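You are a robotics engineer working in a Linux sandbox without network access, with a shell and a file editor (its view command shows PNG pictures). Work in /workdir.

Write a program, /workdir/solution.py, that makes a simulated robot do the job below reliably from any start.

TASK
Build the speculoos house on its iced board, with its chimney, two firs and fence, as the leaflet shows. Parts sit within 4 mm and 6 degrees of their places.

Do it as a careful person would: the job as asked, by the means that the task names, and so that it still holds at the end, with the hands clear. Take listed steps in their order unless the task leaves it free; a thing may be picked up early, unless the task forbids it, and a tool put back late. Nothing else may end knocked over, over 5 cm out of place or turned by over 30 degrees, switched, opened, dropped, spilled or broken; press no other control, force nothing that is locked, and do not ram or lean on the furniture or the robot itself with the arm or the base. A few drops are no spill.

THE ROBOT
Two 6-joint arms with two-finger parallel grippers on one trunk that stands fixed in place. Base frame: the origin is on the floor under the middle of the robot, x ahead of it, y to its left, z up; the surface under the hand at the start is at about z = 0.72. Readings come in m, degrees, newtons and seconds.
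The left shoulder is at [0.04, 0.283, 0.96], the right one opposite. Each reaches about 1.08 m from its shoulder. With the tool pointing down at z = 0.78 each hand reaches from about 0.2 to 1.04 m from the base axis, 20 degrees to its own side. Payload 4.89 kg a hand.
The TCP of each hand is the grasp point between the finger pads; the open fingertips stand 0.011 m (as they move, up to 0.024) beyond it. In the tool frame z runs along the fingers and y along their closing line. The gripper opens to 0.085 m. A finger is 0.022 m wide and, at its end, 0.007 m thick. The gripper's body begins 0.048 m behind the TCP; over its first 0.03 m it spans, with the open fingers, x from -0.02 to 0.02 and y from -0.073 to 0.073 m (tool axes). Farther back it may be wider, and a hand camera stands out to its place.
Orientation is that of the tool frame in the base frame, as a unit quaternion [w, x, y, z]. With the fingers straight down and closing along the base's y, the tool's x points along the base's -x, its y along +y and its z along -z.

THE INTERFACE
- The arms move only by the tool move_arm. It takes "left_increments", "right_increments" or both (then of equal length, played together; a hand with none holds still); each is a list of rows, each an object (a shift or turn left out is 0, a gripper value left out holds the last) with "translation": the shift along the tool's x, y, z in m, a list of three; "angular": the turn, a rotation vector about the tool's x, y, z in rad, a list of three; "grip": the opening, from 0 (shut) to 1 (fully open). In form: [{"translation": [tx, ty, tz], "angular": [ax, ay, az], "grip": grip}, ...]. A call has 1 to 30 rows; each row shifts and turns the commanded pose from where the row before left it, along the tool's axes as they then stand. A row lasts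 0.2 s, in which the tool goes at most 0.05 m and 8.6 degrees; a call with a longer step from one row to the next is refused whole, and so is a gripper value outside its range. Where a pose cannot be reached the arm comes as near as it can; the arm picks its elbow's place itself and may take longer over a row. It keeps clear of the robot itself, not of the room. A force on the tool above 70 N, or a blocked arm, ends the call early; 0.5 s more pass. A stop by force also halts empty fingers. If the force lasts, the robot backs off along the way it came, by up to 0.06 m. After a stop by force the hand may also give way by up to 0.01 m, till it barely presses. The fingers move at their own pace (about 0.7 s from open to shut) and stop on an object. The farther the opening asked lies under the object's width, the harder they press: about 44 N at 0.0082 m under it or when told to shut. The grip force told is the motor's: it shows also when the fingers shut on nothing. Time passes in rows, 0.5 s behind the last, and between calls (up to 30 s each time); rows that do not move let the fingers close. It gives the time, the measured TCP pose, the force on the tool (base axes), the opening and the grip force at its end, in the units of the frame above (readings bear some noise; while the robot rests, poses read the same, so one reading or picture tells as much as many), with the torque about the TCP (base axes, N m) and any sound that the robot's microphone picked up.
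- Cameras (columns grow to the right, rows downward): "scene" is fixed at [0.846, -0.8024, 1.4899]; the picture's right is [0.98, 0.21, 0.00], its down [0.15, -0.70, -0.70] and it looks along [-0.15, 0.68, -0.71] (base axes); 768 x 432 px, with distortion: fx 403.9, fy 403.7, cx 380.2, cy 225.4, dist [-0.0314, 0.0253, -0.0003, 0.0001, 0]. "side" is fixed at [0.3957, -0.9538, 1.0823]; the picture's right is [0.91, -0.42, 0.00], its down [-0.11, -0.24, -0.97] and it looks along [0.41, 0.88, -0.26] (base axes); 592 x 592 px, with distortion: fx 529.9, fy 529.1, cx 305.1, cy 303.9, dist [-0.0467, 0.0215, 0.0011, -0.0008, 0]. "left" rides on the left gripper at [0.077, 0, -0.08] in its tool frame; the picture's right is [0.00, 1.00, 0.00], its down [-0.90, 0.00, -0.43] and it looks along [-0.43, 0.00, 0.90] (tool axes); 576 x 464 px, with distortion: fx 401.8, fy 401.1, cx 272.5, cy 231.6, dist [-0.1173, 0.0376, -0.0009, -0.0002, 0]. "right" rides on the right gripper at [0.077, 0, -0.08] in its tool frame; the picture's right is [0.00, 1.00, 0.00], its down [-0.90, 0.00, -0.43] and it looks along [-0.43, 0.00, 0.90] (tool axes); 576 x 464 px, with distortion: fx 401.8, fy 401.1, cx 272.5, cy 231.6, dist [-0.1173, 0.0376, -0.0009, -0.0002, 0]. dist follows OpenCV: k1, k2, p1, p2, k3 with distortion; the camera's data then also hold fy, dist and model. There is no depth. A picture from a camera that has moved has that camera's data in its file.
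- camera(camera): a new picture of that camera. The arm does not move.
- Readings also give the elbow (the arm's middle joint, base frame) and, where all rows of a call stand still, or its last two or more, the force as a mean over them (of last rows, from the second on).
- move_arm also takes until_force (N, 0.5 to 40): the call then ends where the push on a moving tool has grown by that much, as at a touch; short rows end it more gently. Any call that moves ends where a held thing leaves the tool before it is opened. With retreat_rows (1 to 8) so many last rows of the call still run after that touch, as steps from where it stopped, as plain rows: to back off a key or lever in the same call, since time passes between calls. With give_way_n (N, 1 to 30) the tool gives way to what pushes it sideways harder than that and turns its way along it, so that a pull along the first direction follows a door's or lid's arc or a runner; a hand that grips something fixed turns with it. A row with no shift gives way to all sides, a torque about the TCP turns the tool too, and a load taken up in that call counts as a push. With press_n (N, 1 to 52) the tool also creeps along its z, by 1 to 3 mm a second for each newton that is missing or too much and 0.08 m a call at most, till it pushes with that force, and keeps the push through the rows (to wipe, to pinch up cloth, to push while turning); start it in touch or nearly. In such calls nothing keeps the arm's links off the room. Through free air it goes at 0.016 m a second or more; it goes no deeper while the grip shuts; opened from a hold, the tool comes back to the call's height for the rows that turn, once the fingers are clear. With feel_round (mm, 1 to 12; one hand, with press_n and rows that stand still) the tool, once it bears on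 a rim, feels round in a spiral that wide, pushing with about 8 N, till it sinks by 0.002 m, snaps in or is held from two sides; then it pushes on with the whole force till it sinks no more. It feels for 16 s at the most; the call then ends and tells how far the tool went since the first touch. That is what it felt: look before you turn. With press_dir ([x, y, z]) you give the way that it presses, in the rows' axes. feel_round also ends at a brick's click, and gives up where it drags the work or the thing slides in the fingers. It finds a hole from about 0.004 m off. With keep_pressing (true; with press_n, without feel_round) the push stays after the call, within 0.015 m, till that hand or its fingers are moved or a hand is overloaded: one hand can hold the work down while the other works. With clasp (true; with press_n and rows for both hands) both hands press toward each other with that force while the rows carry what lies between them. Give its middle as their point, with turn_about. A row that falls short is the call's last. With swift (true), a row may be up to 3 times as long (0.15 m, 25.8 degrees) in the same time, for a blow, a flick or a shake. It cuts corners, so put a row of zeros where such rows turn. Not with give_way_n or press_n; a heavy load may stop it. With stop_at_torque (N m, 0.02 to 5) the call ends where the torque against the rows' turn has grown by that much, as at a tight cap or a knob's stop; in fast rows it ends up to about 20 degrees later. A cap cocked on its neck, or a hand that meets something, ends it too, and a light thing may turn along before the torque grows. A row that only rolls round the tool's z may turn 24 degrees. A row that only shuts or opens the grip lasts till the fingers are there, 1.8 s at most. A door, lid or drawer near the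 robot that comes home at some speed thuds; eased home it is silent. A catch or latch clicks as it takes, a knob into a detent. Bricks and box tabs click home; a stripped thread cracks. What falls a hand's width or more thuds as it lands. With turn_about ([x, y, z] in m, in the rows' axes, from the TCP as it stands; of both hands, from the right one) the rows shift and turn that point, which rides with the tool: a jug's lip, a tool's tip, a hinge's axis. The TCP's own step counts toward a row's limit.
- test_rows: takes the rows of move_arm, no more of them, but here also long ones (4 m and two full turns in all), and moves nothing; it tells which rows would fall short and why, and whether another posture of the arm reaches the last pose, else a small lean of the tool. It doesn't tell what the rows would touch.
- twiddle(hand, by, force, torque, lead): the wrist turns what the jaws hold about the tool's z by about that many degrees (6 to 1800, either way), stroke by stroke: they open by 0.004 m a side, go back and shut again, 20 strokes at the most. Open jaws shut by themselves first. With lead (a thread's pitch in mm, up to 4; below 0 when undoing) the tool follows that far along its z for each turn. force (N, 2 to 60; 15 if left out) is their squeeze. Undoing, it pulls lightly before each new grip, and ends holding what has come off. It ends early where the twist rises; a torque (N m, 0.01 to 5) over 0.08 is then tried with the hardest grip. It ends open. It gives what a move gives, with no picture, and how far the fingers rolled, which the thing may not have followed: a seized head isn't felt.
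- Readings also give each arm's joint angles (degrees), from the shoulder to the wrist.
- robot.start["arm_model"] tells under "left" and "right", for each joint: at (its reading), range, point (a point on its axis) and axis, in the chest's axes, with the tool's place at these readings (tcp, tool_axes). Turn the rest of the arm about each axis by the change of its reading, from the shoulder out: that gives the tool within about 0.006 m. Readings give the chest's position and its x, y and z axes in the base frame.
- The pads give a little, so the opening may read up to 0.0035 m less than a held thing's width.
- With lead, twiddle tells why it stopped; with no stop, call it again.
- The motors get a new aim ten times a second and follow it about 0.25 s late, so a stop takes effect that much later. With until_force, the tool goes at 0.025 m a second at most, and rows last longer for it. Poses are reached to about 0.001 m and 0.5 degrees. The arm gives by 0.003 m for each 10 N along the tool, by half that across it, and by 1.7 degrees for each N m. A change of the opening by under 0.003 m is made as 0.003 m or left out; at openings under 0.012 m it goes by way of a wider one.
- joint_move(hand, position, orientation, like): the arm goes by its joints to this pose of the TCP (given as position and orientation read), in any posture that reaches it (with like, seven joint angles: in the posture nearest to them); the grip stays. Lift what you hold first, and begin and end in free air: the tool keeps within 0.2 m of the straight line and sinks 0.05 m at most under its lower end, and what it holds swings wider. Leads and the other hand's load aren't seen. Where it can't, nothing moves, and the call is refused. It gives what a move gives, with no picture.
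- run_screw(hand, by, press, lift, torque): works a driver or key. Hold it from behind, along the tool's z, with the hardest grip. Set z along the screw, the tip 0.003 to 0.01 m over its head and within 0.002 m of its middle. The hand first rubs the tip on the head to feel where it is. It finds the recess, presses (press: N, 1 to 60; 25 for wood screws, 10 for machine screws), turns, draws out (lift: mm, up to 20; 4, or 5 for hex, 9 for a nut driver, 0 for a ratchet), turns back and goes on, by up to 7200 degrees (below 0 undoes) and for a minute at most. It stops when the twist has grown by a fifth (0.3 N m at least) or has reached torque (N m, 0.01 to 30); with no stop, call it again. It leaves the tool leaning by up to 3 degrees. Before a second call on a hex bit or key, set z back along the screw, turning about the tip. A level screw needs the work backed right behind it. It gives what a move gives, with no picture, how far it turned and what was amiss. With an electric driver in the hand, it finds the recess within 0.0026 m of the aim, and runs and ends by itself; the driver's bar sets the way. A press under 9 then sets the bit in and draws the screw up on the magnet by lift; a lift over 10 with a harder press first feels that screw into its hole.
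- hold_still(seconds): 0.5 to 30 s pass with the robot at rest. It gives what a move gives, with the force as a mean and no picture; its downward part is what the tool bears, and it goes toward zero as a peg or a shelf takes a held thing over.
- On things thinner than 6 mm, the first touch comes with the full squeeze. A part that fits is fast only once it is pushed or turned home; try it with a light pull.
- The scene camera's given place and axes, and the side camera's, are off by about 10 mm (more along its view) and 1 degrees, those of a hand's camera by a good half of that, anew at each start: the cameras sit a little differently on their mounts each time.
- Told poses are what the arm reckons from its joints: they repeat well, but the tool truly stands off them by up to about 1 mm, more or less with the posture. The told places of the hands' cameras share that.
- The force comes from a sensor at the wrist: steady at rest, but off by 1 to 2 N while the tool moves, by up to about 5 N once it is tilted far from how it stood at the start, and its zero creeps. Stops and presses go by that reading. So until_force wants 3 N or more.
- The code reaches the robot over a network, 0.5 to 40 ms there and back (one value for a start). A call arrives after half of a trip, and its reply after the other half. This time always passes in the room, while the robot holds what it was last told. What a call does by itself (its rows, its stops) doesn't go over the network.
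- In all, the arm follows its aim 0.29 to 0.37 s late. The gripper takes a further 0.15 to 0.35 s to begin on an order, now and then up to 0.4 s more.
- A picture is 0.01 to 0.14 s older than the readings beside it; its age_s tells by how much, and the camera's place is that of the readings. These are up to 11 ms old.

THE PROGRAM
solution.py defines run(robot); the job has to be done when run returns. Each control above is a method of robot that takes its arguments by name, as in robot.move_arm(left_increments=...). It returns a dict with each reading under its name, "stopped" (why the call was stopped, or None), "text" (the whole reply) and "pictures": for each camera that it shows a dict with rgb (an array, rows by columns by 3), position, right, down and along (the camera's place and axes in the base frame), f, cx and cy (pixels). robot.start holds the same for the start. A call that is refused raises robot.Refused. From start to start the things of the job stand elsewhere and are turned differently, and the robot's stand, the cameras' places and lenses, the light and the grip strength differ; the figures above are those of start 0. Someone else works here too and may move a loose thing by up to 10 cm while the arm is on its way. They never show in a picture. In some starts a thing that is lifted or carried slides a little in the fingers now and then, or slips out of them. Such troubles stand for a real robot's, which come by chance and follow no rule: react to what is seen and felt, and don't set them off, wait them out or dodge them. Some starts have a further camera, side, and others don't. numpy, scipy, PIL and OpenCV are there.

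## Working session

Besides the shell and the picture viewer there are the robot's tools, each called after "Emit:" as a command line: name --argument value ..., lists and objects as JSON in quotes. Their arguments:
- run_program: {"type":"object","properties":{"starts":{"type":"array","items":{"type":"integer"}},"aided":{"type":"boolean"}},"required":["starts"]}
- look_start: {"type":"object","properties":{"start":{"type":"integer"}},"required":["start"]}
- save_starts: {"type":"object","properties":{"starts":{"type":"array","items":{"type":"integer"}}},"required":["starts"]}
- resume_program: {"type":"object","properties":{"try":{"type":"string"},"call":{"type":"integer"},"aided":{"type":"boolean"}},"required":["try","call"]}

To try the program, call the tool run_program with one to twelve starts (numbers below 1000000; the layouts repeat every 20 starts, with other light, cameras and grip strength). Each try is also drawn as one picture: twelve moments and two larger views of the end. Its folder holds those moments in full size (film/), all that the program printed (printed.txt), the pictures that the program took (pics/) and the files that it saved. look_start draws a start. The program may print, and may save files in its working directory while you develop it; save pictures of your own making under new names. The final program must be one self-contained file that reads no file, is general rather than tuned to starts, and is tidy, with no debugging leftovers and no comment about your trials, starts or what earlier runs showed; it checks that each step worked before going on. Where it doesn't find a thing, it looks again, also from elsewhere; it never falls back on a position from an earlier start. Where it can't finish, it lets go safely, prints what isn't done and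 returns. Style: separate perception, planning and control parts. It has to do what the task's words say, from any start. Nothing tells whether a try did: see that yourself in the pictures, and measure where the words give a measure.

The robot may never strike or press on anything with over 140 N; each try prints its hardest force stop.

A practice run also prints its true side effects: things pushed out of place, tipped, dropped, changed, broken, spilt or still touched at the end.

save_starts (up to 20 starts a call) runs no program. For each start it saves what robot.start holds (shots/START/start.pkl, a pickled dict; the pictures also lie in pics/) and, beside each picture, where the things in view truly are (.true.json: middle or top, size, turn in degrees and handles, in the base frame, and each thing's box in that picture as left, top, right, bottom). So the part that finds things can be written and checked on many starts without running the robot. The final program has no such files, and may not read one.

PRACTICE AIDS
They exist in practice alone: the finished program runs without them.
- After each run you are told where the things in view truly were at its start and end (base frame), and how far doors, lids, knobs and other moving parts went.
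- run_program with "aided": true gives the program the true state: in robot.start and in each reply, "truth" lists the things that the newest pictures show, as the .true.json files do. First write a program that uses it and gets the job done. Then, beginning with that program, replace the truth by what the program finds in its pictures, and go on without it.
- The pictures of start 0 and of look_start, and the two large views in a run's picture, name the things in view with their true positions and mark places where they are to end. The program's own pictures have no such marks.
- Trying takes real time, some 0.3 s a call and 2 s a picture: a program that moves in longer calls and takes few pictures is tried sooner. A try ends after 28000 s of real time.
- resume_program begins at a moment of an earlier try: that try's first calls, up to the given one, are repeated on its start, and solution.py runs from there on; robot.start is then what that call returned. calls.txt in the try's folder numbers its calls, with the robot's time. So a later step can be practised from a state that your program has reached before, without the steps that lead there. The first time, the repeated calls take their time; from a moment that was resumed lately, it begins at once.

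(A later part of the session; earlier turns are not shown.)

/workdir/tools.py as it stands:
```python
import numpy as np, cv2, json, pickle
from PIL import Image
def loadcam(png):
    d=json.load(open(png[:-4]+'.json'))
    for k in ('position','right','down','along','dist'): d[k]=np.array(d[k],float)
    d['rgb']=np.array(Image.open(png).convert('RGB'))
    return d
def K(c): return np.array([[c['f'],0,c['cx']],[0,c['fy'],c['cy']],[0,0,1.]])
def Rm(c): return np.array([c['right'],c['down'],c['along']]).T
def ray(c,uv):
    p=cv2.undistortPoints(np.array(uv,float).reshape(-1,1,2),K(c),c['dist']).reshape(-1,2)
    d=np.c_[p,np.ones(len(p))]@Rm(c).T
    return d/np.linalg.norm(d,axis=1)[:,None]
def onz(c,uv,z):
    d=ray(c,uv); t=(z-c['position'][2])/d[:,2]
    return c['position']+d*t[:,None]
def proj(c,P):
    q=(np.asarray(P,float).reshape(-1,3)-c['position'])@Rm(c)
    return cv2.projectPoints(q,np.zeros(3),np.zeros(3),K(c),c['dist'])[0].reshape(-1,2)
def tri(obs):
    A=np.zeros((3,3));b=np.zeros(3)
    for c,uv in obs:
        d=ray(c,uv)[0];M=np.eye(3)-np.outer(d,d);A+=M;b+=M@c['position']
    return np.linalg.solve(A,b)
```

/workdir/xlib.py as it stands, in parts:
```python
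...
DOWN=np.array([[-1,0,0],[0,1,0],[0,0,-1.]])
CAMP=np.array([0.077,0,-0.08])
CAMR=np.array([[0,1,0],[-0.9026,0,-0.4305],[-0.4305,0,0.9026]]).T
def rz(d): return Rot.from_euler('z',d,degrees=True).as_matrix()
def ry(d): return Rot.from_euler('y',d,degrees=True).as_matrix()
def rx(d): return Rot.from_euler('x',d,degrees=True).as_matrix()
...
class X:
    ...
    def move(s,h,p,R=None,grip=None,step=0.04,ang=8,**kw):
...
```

View /workdir/v/a.png

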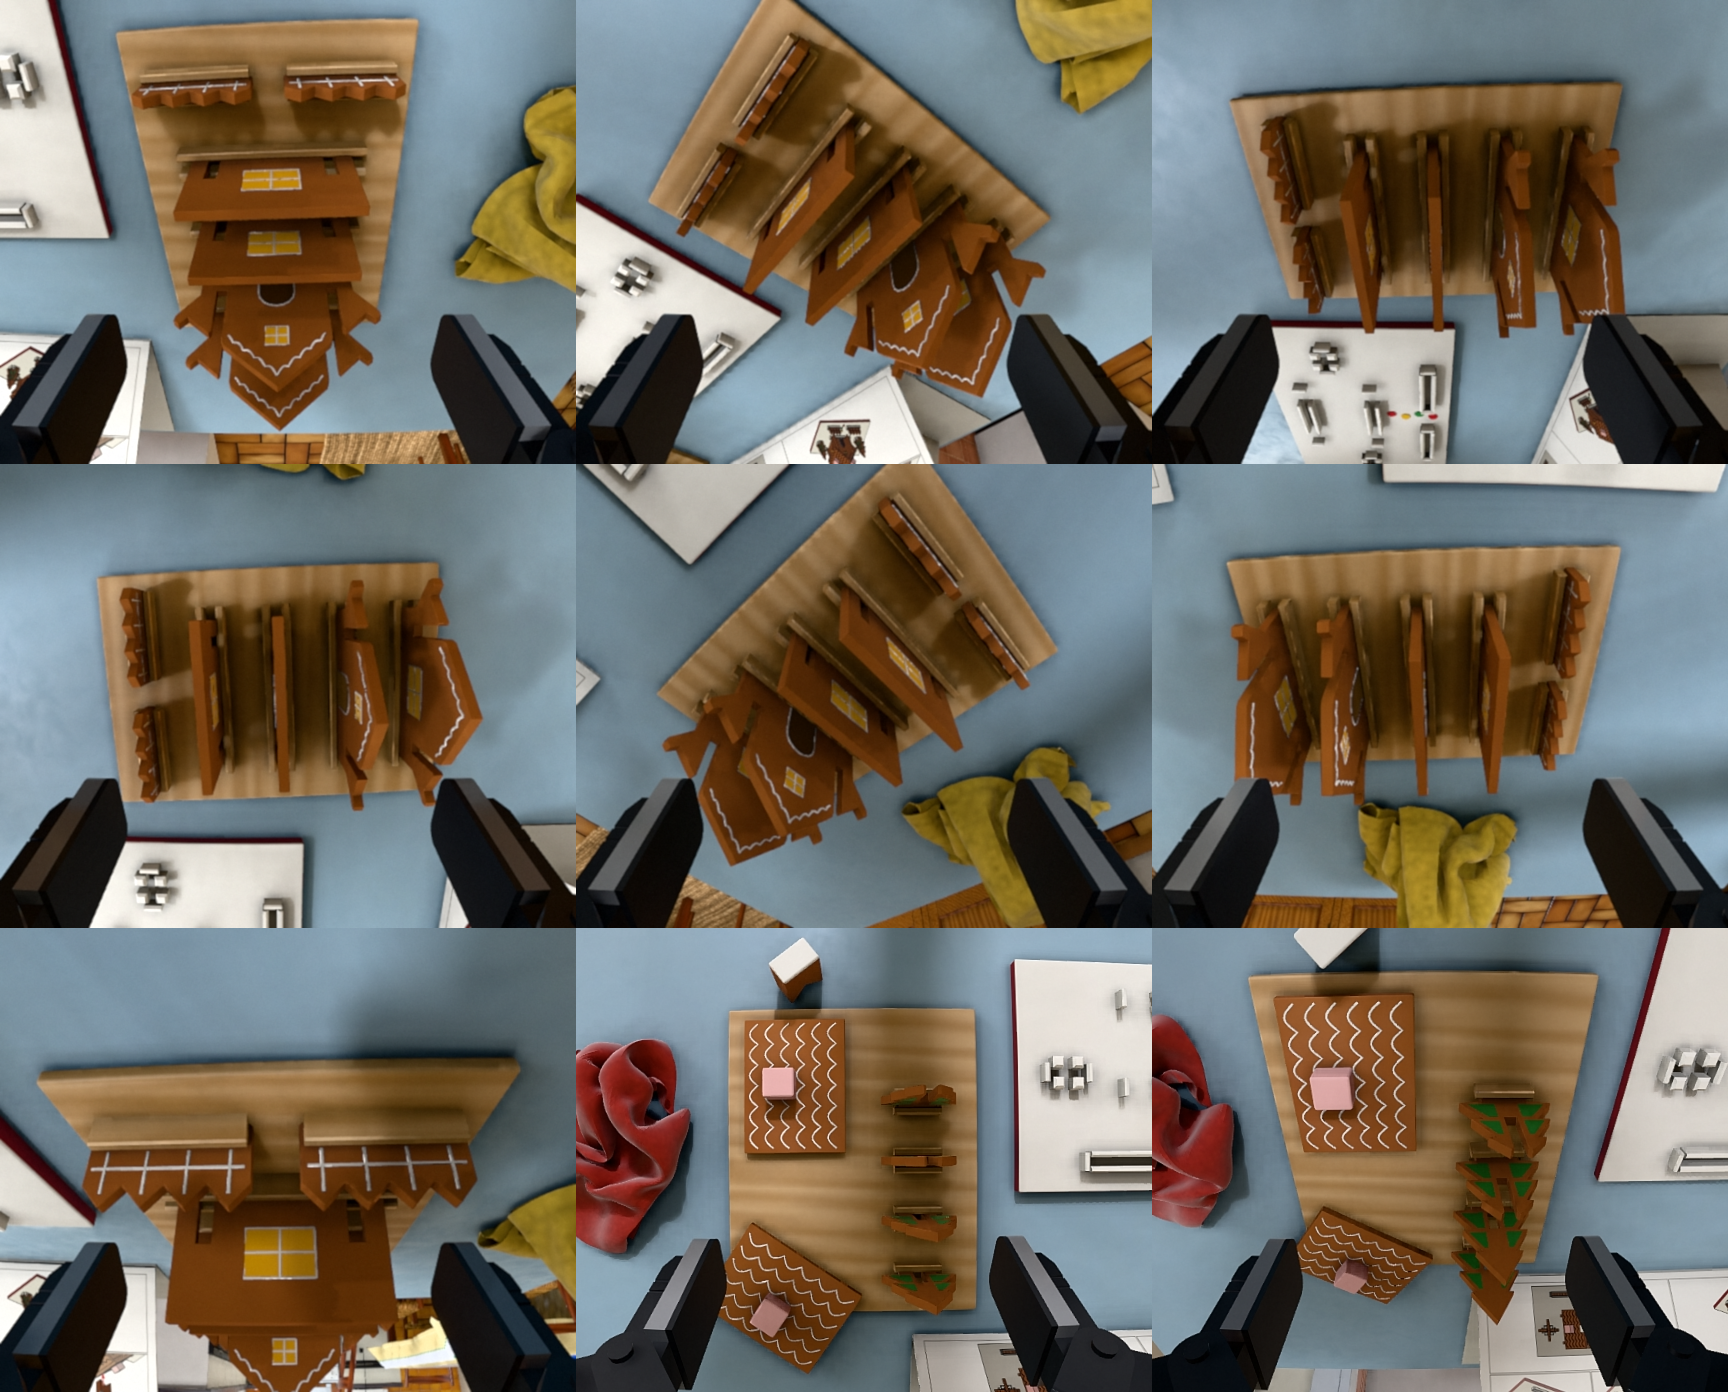

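View /workdir/v/b.png

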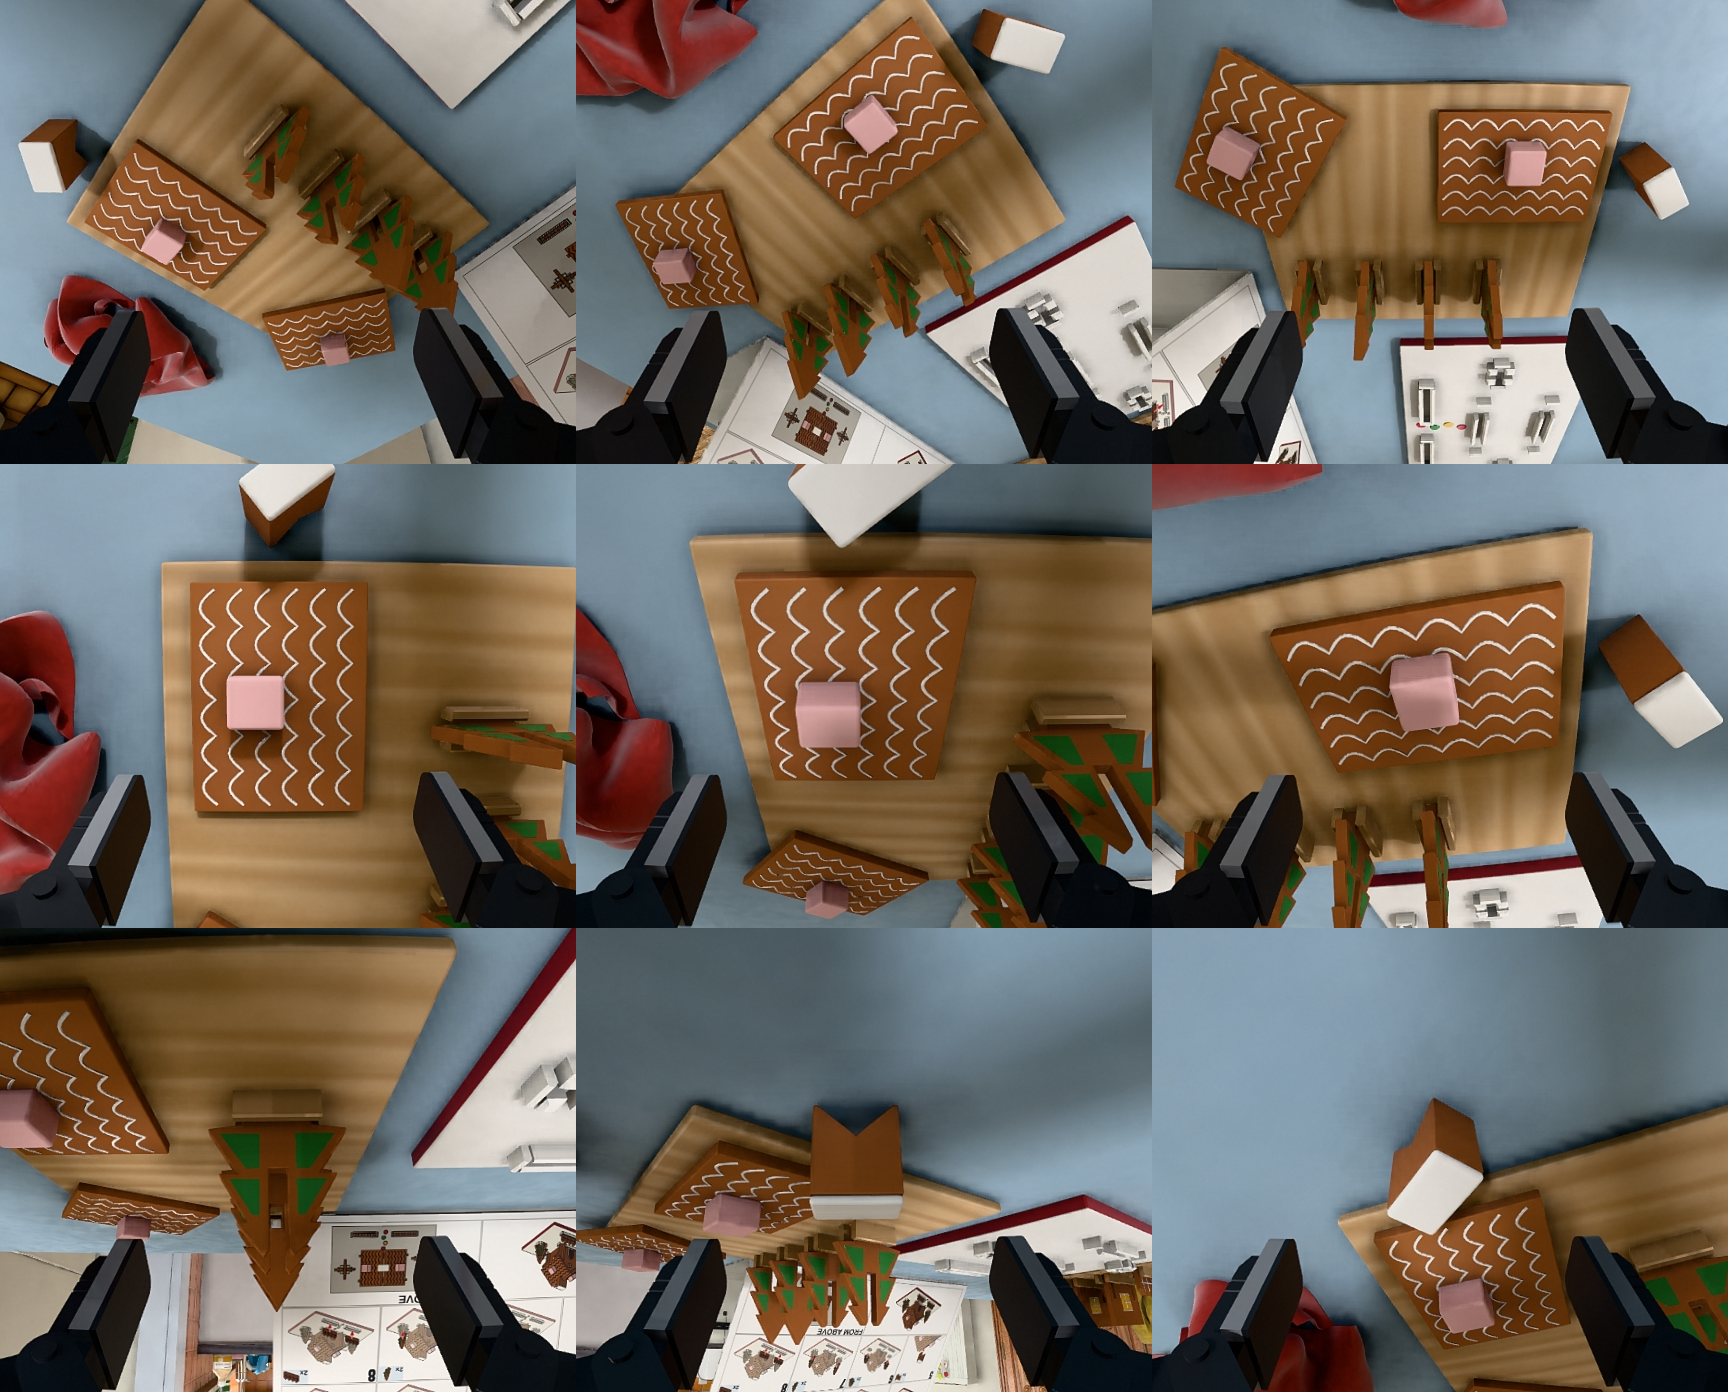

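```bash
cd /workdir
cat > cal0.py <<'EOF'
import numpy as np, cv2, glob, sys
from tools import *
from scipy.spatial.transform import Rotation as Rot
from scipy.optimize import least_squares
def corrected(c,m):
    R=Rm(c); c2=dict(c); R2=R@Rot.from_rotvec(m[3:6]).as_matrix()
    c2['position']=c['position']+R@m[:3]; c2['right'],c2['down'],c2['along']=R2.T
    return c2
def bpose(b): return Rot.from_rotvec([0,0,b[3]]).as_matrix(),np.array(b[:3])
def outline():
    P=[];N=[]
    for t in np.linspace(-.155,.155,50):
        for s in(-1,1): P.append([t,s*.105,0]);N.append([0,s,0])
    for t in np.linspace(-.1,.1,34):
        for s in(-1,1): P.append([s*.16,t,0]);N.append([s,0,0])
    return np.array(P),np.array(N,float)
P,N=outline()
def match(c,b,rng):
    R,t=bpose(b); W=P@R.T+t; T=np.cross(N,[0,0,1])@R.T
    u=proj(c,W); tg=proj(c,W+T*1e-3)-u; tg/=np.linalg.norm(tg,axis=1)[:,None]
    n=np.c_[-tg[:,1],tg[:,0]]; n*=np.sign(((proj(c,W+N@R.T*1e-3)-u)*n).sum(1))[:,None]
    q=(W-c['position'])@Rm(c)
    s=np.arange(-rng-4,rng+4.01,.5)
    g=u[:,None]+n[:,None]*s[None,:,None]
    im=c['rgb'].astype(np.float32)
    pr=cv2.remap(im,g[...,0].astype(np.float32),g[...,1].astype(np.float32),cv2.INTER_LINEAR)
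    L=pr[...,0]*.3+pr[...,1]*.7
    d=L[:,:-2]-L[:,2:]
    k=d[:,7:-7].argmax(1)+7; i=np.arange(len(k))
    w=np.arange(-4,5); dd=np.clip(d[i[:,None],k[:,None]+w]-.25*d[i,k][:,None],0,None)
    off=s[1:-1][k]+.5*(dd*w).sum(1)/(dd.sum(1)+1e-9)
    ins=pr[i,k+1-7]; out=pr[i,k+1+7]
    ok=(d[i,k]>6)&(ins.min(1)>130)&(ins.max(1)-ins.min(1)<30)&(out.max(1)>55)&((out.max(1)-out.min(1))>18)
    ok&=(g[...,0].min(1)>1)&(g[...,0].max(1)<574)&(g[...,1].min(1)>1)&(g[...,1].max(1)<462)&(np.hypot(q[:,0],q[:,1])<q[:,2]*1.1)
    ok&=~((u[:,1]>300)&((u[:,0]<160)|(u[:,0]>405)))
    return np.nonzero(ok)[0],(u+n*off[:,None])[ok],n[ok]
def calib(cs,b0,fixz=True):
    x=np.r_[np.zeros(6),b0,0,0]
    for rng in (14,8,4,3,3):
        M=[match(corrected(c,x[:6]),x[6:10],rng) for c in cs]
        def res(x,split=False):
            R,t=bpose(x[6:10]);o=[]
            for c,(i,uv,n) in zip(cs,M):
                if len(i): o.append(((proj(corrected(c,x[:6]),(P[i]+N[i]*x[11])@R.T+t)-uv)*n).sum(1)+x[10])
            return o if split else np.concatenate(o)
        x=least_squares(res,x,loss='soft_l1',f_scale=.5,x_scale='jac').x
    print('mount mm',np.round(x[:3]*1e3,2),'deg',np.round(np.degrees(x[3:6]),2),'board',np.round(x[6:9],4),np.degrees(x[9]).round(2),'bias px',x[10].round(2),'grow mm',(x[11]*1e3).round(2))
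    print('rms',[float(np.sqrt(np.median(r**2)).round(2)) for r in res(x,True)])
    return x
if __name__=='__main__':
    fs=sorted(glob.glob('runs/003_start0/pics/*left.png'))[1:18]
    cs=[loadcam(f) for f in fs]
    x=calib(cs[:7],[.696,-.039,.729,np.pi/2])
    x=calib(cs,[.696,-.039,.729,np.pi/2])
    np.save('cal0_left.npy',x)
EOF
python3 cal0.py
```

```text
mount mm [-1.44  0.86  8.54] deg [ 0.21 -0.21 -0.01] board [ 0.6958 -0.0401  0.7303] 89.91 bias px 0.88 grow mm -0.68
rms [0.1, 0.13, 0.07, 0.08, 0.12, 0.1, 0.14]
mount mm [-1.27  1.4   8.45] deg [ 0.3  -0.24 -0.05] board [ 0.6958 -0.0402  0.7307] 89.94 bias px 0.16 grow mm -0.27
rms [0.1, 0.14, 0.1, 0.1, 0.13, 0.09, 0.14, 0.11, 0.12, 0.14, 0.09, 0.1, 0.1, 0.18, 0.07, 0.1, 0.17]
```

```bash
cd /workdir; cat >> tools.py <<'EOF'
def ortho(c,O,ex,ey,xr,yr,s=8,grid=10,gain=1.0):
    """rectified picture of plane O+x*ex+y*ey; ranges in mm, s px per mm"""
    xs=np.arange(xr[0],xr[1],1/s); ys=np.arange(yr[1],yr[0],-1/s)
    X,Y=np.meshgrid(xs,ys)
    P=np.array(O)+X.reshape(-1,1)*1e-3*np.array(ex)+Y.reshape(-1,1)*1e-3*np.array(ey)
    q=(P-c['position'])@Rm(c); a=q[:,:2]/q[:,2:]; r2=(a**2).sum(1); k=c['dist']
    f=1+k[0]*r2+k[1]*r2**2+k[4]*r2**3
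    u=a[:,0]*f+2*k[2]*a[:,0]*a[:,1]+k[3]*(r2+2*a[:,0]**2); v=a[:,1]*f+k[2]*(r2+2*a[:,1]**2)+2*k[3]*a[:,0]*a[:,1]
    u=(u*c['f']+c['cx']).reshape(X.shape).astype(np.float32); v=(v*c['fy']+c['cy']).reshape(X.shape).astype(np.float32)
    im=cv2.remap(c['rgb'],u,v,cv2.INTER_CUBIC)
    im=np.clip(im*gain,0,255).astype(np.uint8)
    if grid:
        ov=im.copy()
        for x in range(int(np.ceil(xr[0]/grid))*grid,int(xr[1])+1,grid):
            px=int(round((x-xr[0])*s)); cv2.line(ov,(px,0),(px,im.shape[0]),(0,255,255),1)
        for y in range(int(np.ceil(yr[0]/grid))*grid,int(yr[1])+1,grid):
            py=int(round((yr[1]-y)*s)); cv2.line(ov,(0,py),(im.shape[1],py),(0,255,255),1)
        im=cv2.addWeighted(im,.65,ov,.35,0)
        for x in range(int(np.ceil(xr[0]/grid))*grid,int(xr[1])+1,grid): cv2.putText(im,str(x),(int((x-xr[0])*s)+2,12),0,.4,(255,0,255),1)
        for y in range(int(np.ceil(yr[0]/grid))*grid,int(yr[1])+1,grid): cv2.putText(im,str(y),(2,int((yr[1]-y)*s)-2),0,.4,(255,0,255),1)
    return im
def sheet(ims,cols,out):
    W=max(i.shape[1] for i in ims);H=max(i.shape[0] for i in ims)
    o=np.zeros((H*((len(ims)+cols-1)//cols),W*cols,3),np.uint8)
    for k,i in enumerate(ims): o[(k//cols)*H:(k//cols)*H+i.shape[0],(k%cols)*W:(k%cols)*W+i.shape[1]]=i
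    Image.fromarray(o).save(out)
EOF
python3 -c "
from cal0 import *
x=np.load('cal0_left.npy');R,t=bpose(x[6:10])
L=lambda n: corrected(loadcam(f'runs/003_start0/pics/{n}_left.png'),x[:6])
o=lambda n,z,xr,yr: ortho(L(n),t+[0,0,z*1e-3],R[:,0],R[:,1],xr,yr,s=10)
sheet([o('043',13,(90,160),(-5,55)),o('046',13,(-160,-90),(-35,25)),o('029',13,(5,75),(40,90)),o('039',13,(5,75),(-45,5)),o('039',13,(10,85),(-105,-70)),o('039',13,(50,120),(-105,-70))],2,'v/a.png')
"
```

```text
(no output)
```

View /workdir/v/a.png

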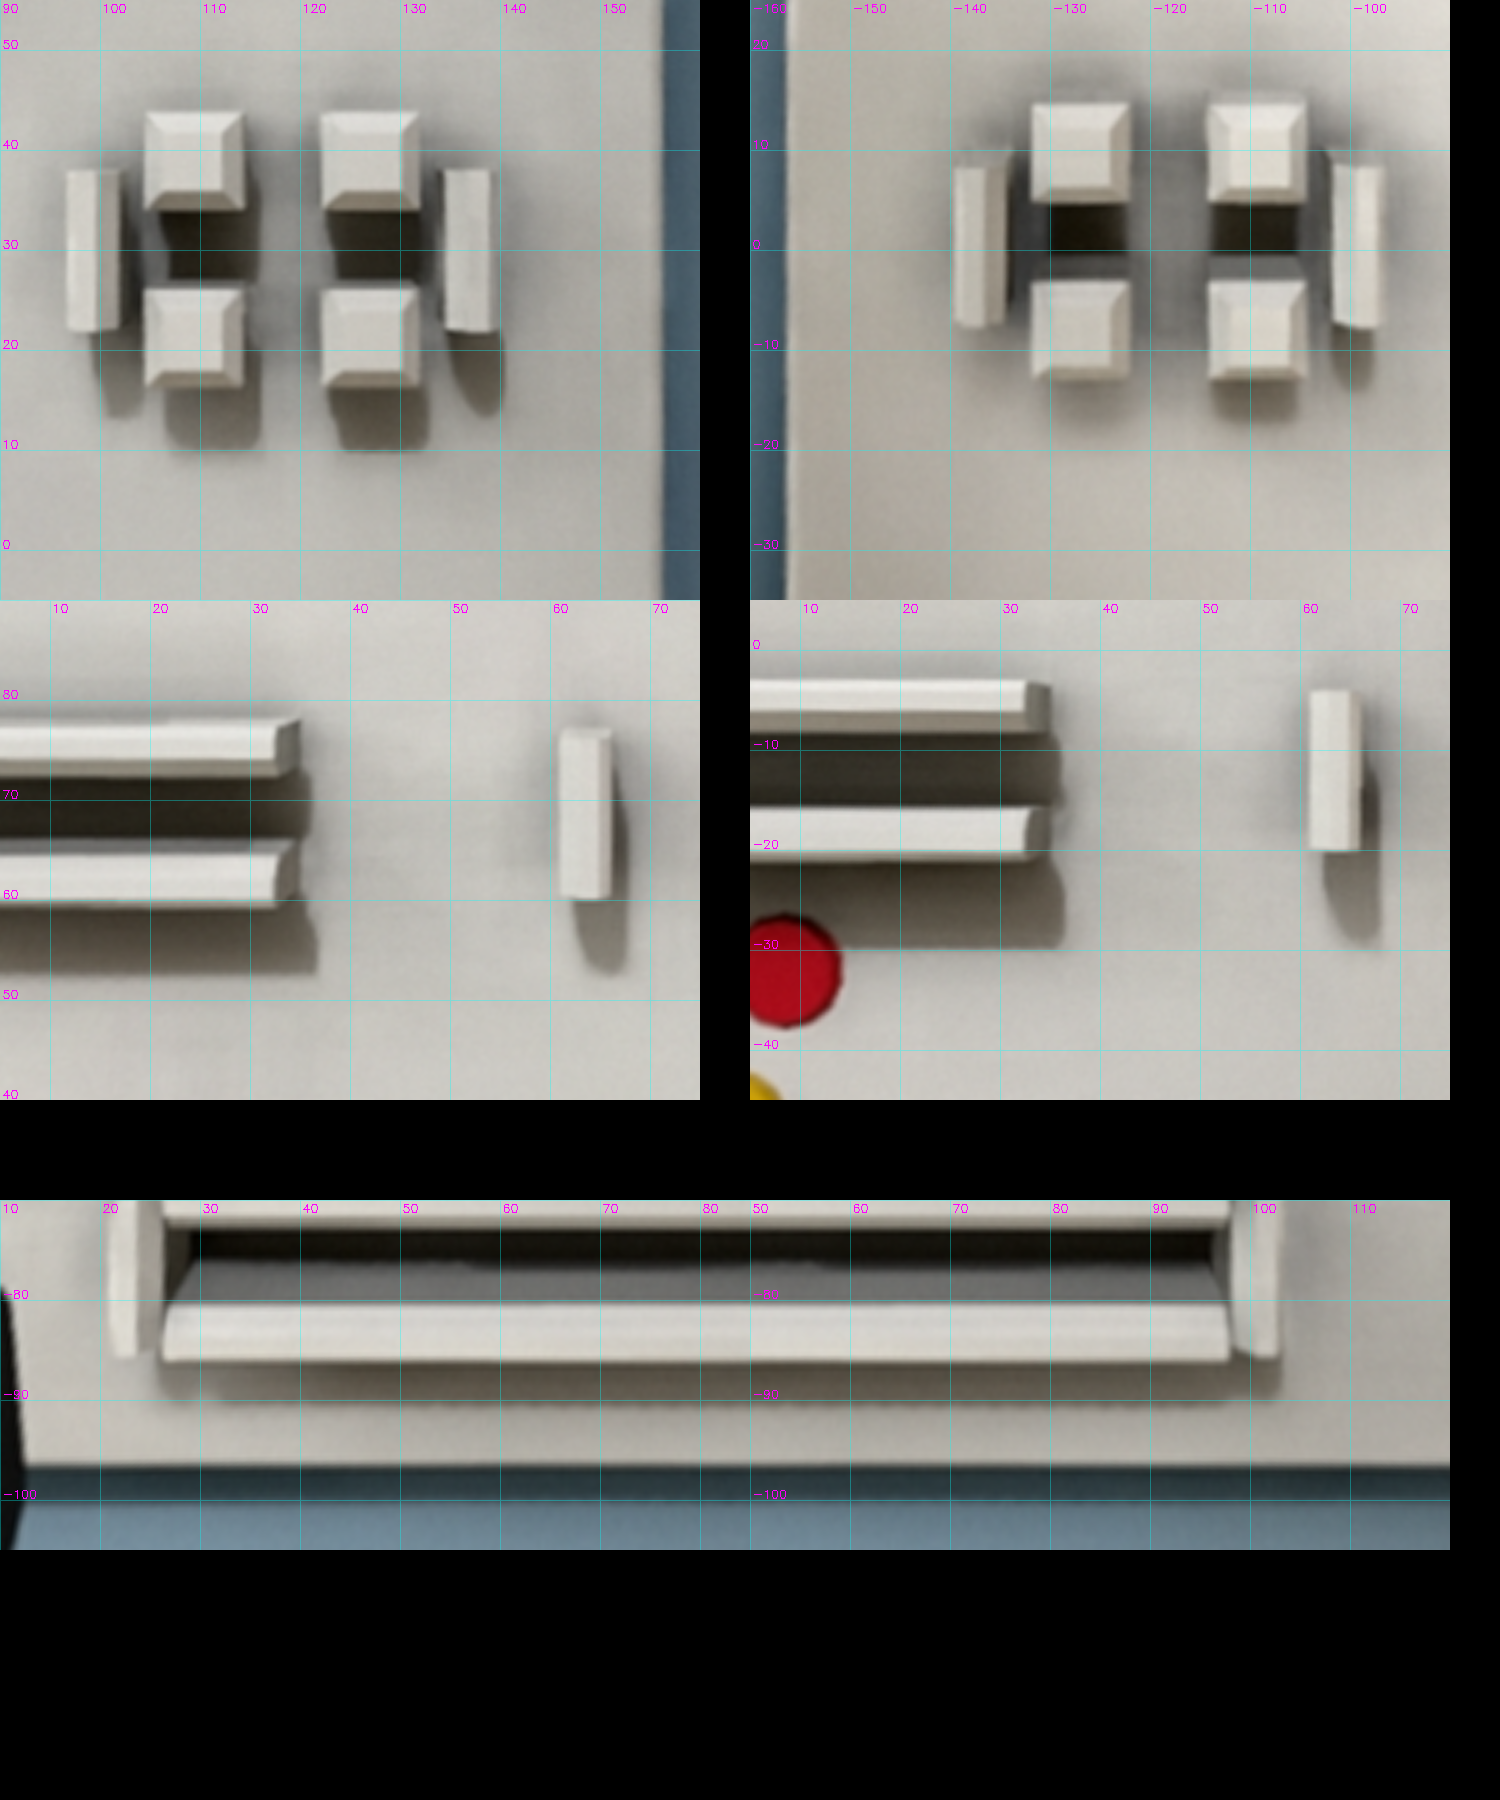

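```bash
cd /workdir
cat > body.py <<'EOF'
def run(robot):
    x=X(robot); log=[]
    def snap(h,tag):
        x.last=robot.hold_still(seconds=0.5)
        r=robot.camera(camera=h)
        log.append((tag,h,r['pictures'][h],{k:v for k,v in x.last.items() if k not in('truth','pictures')}))
    def settle(h,t,d,yaw,pitch,tag):
        R=rz(yaw)@ry(-pitch)@DOWN
        x.move(h,np.array(t)-R@CAMR[:,2]*d-R@CAMP,R)
        if tag: snap(h,tag)
    def grip(h,g):
        x.last=robot.move_arm(**{h+'_increments':[{'grip':g}]+[{}]*2}); print('grip',g,x.last[h+'_gripper_width'],x.last[h+'_gripper_force'],x.last[h+'_contact_force'])
    T=robot.start['truth']
    def find(n): return [t for t in T if t['name']==n][0]
    x.move('left',[0.5,0.45,1.05])
    B=np.array([0.696,-0.039,0.729])
    for yaw,pitch,d in ((0,-25,0.3),(0,0,0.3),(60,-10,0.3),(-60,-10,0.3),(90,-25,0.3),(90,10,0.28),(0,20,0.28),(0,-10,0.2)):
        settle('right',B,d,yaw,pitch,'cal')
    x.move('right',[0.5,-0.3,1.05],DOWN)
    for name,h,depth in (('door gable','left',0.018),('biscuit side wall','left',0.012),('biscuit fence','left',0.009),('forked fir half','right',0.012),('pointed fir half','right',0.018),('biscuit roof half','right',0.004),('biscuit chimney','right',0.008)):
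        t=find(name); o='right' if h=='left' else 'left'; sg=1 if h=='left' else -1
        c=np.array(t['centre']); c[2]=t['foot_top_z'][1]-depth
        yaw=t['yaw'] if h=='left' else t['yaw']+180
        op=0.3
        if 'roof' in name: c[1]-=0.012; c[2]=0.729+0.007+0.016; op=0.55
        if 'chim' in name: yaw=t['yaw']; op=0.55
        R=rz(yaw)@DOWN
        x.move(h,[c[0],c[1],0.98],R,grip=op)
        x.move(h,c+[0,0,0.04],R); snap(h,name+' hover')
        x.move(h,c,R,step=0.01,until_force=6)
        grip(h,0); snap(h,name+' gripped')
        x.move(h,c+[0,0,0.03],R,step=0.01)
        x.move(h,[c[0],c[1],1.0],R)
        S=np.array([0.5,0.05*sg,0.97])
        RS=rx(-30*sg)@DOWN
        x.move(h,S,RS); snap(h,name+' own')
        mid=S+RS[:,2]*(t['size'][2]/2-depth)
        settle(o,mid,0.3,90*sg,34.5,name+' far')
        settle(o,mid,0.2 if 'gable' in name else 0.16,90*sg,34.5,name+' face')
        if 'gable' in name:
            settle(o,mid+[0.045,0,0],0.15,90*sg,34.5,name+' face2')
            settle(o,S-RS[:,2]*0.06,0.3,90*sg,34.5,'gripper x')
        settle(o,mid,0.3,90*sg,34.5,None)
        if 'roof' in name or 'chim' in name:
            x.move(h,S,RS@rz(90*sg)); settle(o,mid,0.2,90*sg,34.5,name+' end')
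            settle(o,S-RS[:,2]*0.06,0.3,90*sg,34.5,'gripper y')
        x.move(o,[0.5,-0.35*sg,1.05],DOWN)
        x.move(h,[c[0],c[1],1.0],R)
        x.move(h,c+[0,0,0.03],R)
        x.move(h,c+[0,0,-0.001],R,step=0.01,until_force=6)
        grip(h,op)
        x.move(h,[c[0],c[1],1.0],R)
        x.move(h,[0.5,0.35*sg,1.05],DOWN,grip=1)
    S=np.array([0.5,0.05,0.97]); RS=rx(-30)@DOWN@rz(90)
    x.move('left',S,RS); settle('right',S-RS[:,2]*0.06,0.28,90,34.5,'gripper open')
    for g in (0.6,0.3,0.08):
        grip('left',g); snap('right','gripper %g'%g)
    pickle.dump(log,open('log.pkl','wb'))
EOF
cat xlib.py body.py > solution.py; sed -i 's/^        print(h,.t.,/        if s.last["stopped"] or np.linalg.norm(p1-p)>0.0025: print(h,"t",/' xlib.py; cat xlib.py body.py > solution.py
```

```text
(no output)
```

Emit:
run_program --starts '[0]' --aided true

```text
start 0: the program ran to its end; ended at 359 s after 248 calls; force stops 0; side effects: house wall broken; house roof broken; house chimney broken; picture: runs/004_start0/film.png
truly, at the start (base frame, m): iced cake board middle [0.696, -0.039, 0.731], turned 90.0 degrees; door gable middle [0.83, 0.261, 0.791], turned -88.0 degrees; window gable middle [0.88, 0.263, 0.791], turned -88.0 degrees; biscuit side wall middle [0.78, 0.259, 0.767], turned -88.0 degrees; biscuit fence middle [0.673, 0.301, 0.749], turned -88.0 degrees; biscuit roof half middle [0.707, -0.395, 0.741], turned -90.0 degrees; forked fir half middle [0.772, -0.29, 0.766], turned -90.0 degrees; pointed fir half middle [0.872, -0.29, 0.773], turned -90.0 degrees; biscuit side wall middle [0.73, 0.257, 0.767], turned -88.0 degrees; biscuit fence middle [0.677, 0.209, 0.749], turned -88.0 degrees; biscuit roof half middle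 [0.894, -0.41, 0.741], turned -34.0 degrees; forked fir half middle [0.722, -0.29, 0.766], turned -90.0 degrees; pointed fir half middle [0.822, -0.29, 0.773], turned -90.0 degrees; biscuit chimney middle [0.609, -0.392, 0.742], turned -52.0 degrees; biscuit wall rack middle [0.775, 0.259, 0.731], turned -88.0 degrees; biscuit roof rack middle [0.772, -0.345, 0.731], turned -90.0 degrees
truly, at the end (base frame, m): iced cake board middle [0.696, -0.039, 0.731], turned 90.0 degrees; door gable middle [0.806, 0.26, 0.789], turned -88.0 degrees; window gable middle [0.863, 0.262, 0.791], turned -88.0 degrees; biscuit side wall middle [0.776, 0.258, 0.767], turned -88.0 degrees; biscuit fence middle [0.65, 0.3, 0.741], turned -88.0 degrees; biscuit roof half middle [0.716, -0.396, 0.741], turned -90.0 degrees; forked fir half middle [0.771, -0.291, 0.766], turned -90.0 degrees; pointed fir half middle [0.872, -0.29, 0.773], turned -90.0 degrees; biscuit side wall middle [0.724, 0.257, 0.767], turned -88.0 degrees; biscuit fence middle [0.671, 0.208, 0.749], turned -88.0 degrees; biscuit roof half middle [0.894, -0.41, 0.741], turned -34.0 degrees; forked fir half middle [0.722, -0.29, 0.766], turned -90.0 degrees; pointed fir half middle [0.822, -0.29, 0.773], turned -90.0 degrees; biscuit chimney middle [0.609, -0.393, 0.742], turned -52.0 degrees; biscuit wall rack middle [0.769, 0.258, 0.731], turned -88.0 degrees
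grip 0 0.0052 41.3 [-0.1, -0.1, 0.6]
grip 0.3 0.026 0.1 [0.1, -0.3, 0.7]
stopped stopped in row 4 (left hand): the force on the tool changed by as much as was asked; the commanded pose now lies on the row's line, as far along as the tool got
left t 87.6 err mm [ 0.6 -0.1 18.1] deg 0.29 F [0.1, 0.3, -0.3] w 0.0255 0.1 pics []
grip 0 0.0044 40.4 [0.0, -0.2, -0.2]
stopped stopped in row 3 (left hand): the force on the tool changed by as much as was asked; the commanded pose now lies on the row's line, as far along as the tool got
left t 114.0 err mm [-0.2 -1.2 18.8] deg 0.26 F [0.1, -0.3, 1.4] w 0.0036 39.3 pics []
grip 0.3 0.026 0.2 [0.1, -0.3, 0.6]
grip 0 0.0213 44.1 [-0.9, 0.0, 0.6]
stopped stopped in row 2 (left hand): the force on the tool changed by as much as was asked; the commanded pose now lies on the row's line, as far along as the tool got
left t 154.8 err mm [ 0.5  0.3 25.6] deg 0.17 F [0.5, -0.4, 0.1] w 0.0044 41.2 pics []
grip 0.3 0.026 0.1 [0.0, -0.4, 1.0]
grip 0 0.0047 41.3 [0.2, -0.1, 0.2]
grip 0.3 0.026 0.0 [0.3, 0.0, 0.2]
right t 206.1 err mm [-0.7  1.5 -3.2] deg 0.8 F [0.2, -0.4, -0.2] w 0.026 0.2 pics []
grip 0 0.0047 41.9 [-0.2, 0.4, 0.3]
grip 0.3 0.026 0.0 [0.3, 0.0, 0.3]
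stopped stopped in row 4 (right hand): the force on the tool changed by as much as was asked; the commanded pose now lies on the row's line, as far along as the tool got
right t 253.0 err mm [-0.4  0.5  5.6] deg 0.48 F [0.0, 0.6, 1.1] w 0.0473 0.2 pics []
grip 0 0.0179 43.9 [-3.9, -0.5, 8.0]
right t 257.1 err mm [ 0.9 -0.5 -3. ] deg 0.23 F [0.2, 0.1, -1.5] w 0.0161 43.2 pics []
right t 284.3 err mm [1.9 0.9 2.1] deg 0.14 F [-0.1, 0.0, -0.2] w 0.0151 44.2 pics []
stopped stopped in row 4 (right hand): the force on the tool changed by as much as was asked; the commanded pose now lies on the row's line, as far along as the tool got
right t 287.9 err mm [ 0.3 -0.5  9.3] deg 0.14 F [0.4, 0.3, 0.6] w 0.0151 43.7 pics []
grip 0.55 0.0473 0.1 [0.4, -0.1, 0.5]
grip 0 0.0143 44.1 [0.7, -0.4, 0.3]
grip 0.55 0.0468 0.0 [0.9, -0.2, -0.4]
grip 0.6 0.0512 0.2 [0.3, 0.5, 1.9]
grip 0.3 0.0252 0.1 [0.6, 0.5, 2.0]
grip 0.08 0.0068 0.1 [0.5, 0.3, 2.0]
```

```bash
cd /workdir; cat runs/004_start0/printed.txt | cut -c1-150 | head -12; python3 -c "
import pickle,numpy as np
from tools import *
L=pickle.load(open('runs/004_start0/log.pkl','rb'))
print([(i,l[0]) for i,l in enumerate(L)])
ims=[]
for i in range(8,26):
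    im=L[i][2]['rgb'].copy(); cv2.putText(im,f'{i} {L[i][0]}',(5,25),0,.9,(255,255,0),2); ims.append(cv2.resize(im,None,fx=.6,fy=.6,interpolation=cv2.INTER_AREA))
sheet(ims,5,'v/a.png')
ims=[]
for i in range(26,len(L)):
    im=L[i][2]['rgb'].copy(); cv2.putText(im,f'{i} {L[i][0]}',(5,25),0,.9,(255,255,0),2); ims.append(cv2.resize(im,None,fx=.5,fy=.5,interpolation=cv2.INTER_AREA))
sheet(ims,6,'v/b.png')
"
```

```text
grip 0 0.0052 41.3 [-0.1, -0.1, 0.6]
grip 0.3 0.026 0.1 [0.1, -0.3, 0.7]
stopped stopped in row 4 (left hand): the force on the tool changed by as much as was asked; the commanded pose now lies on the row's line, as far alo
left t 87.6 err mm [ 0.6 -0.1 18.1] deg 0.29 F [0.1, 0.3, -0.3] w 0.0255 0.1 pics []
grip 0 0.0044 40.4 [0.0, -0.2, -0.2]
stopped stopped in row 3 (left hand): the force on the tool changed by as much as was asked; the commanded pose now lies on the row's line, as far alo
left t 114.0 err mm [-0.2 -1.2 18.8] deg 0.26 F [0.1, -0.3, 1.4] w 0.0036 39.3 pics []
grip 0.3 0.026 0.2 [0.1, -0.3, 0.6]
grip 0 0.0213 44.1 [-0.9, 0.0, 0.6]
stopped stopped in row 2 (left hand): the force on the tool changed by as much as was asked; the commanded pose now lies on the row's line, as far alo
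left t 154.8 err mm [ 0.5  0.3 25.6] deg 0.17 F [0.5, -0.4, 0.1] w 0.0044 41.2 pics []
grip 0.3 0.026 0.1 [0.0, -0.4, 1.0]
[(0, 'cal'), (1, 'cal'), (2, 'cal'), (3, 'cal'), (4, 'cal'), (5, 'cal'), (6, 'cal'), (7, 'cal'), (8, 'door gable hover'), (9, 'door gable gripped'), (10, 'door gable own'), (11, 'door gable far'), (12, 'door gable face'), (13, 'door gable face2'), (14, 'gripper x'), (15, 'biscuit side wall hover'), (16, 'biscuit side wall gripped'), (17, 'biscuit side wall own'), (18, 'biscuit side wall far'), (19, 'biscuit side wall face'), (20, 'biscuit fence hover'), (21, 'biscuit fence gripped'), (22, 'biscuit fence own'), (23, 'biscuit fence far'), (24, 'biscuit fence face'), (25, 'forked fir half hover'), (26, 'forked fir half gripped'), (27, 'forked fir half own'), (28, 'forked fir half far'), (29, 'forked fir half face'), (30, 'pointed fir half hover'), (31, 'pointed fir half gripped'), (32, 'pointed fir half own'), (33, 'pointed fir half far'), (34, 'pointed fir half face'), (35, 'biscuit roof half hover'), (36, 'biscuit roof half gripped'), (37, 'biscuit roof half own'), (38, 'biscuit roof half far'), (39, 'biscuit roof half face'), (40, 'biscuit roof half end'), (41, 'gripper y'), (42, 'biscuit chimney hover'), (43, 'biscuit chimney gripped'), (44, 'biscuit chimney own'), (45, 'biscuit chimney far'), (46, 'biscuit chimney face'), (47, 'biscuit chimney end'), (48, 'gripper y'), (49, 'gripper open'), (50, 'gripper 0.6'), (51, 'gripper 0.3'), (52, 'gripper 0.08')]
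```

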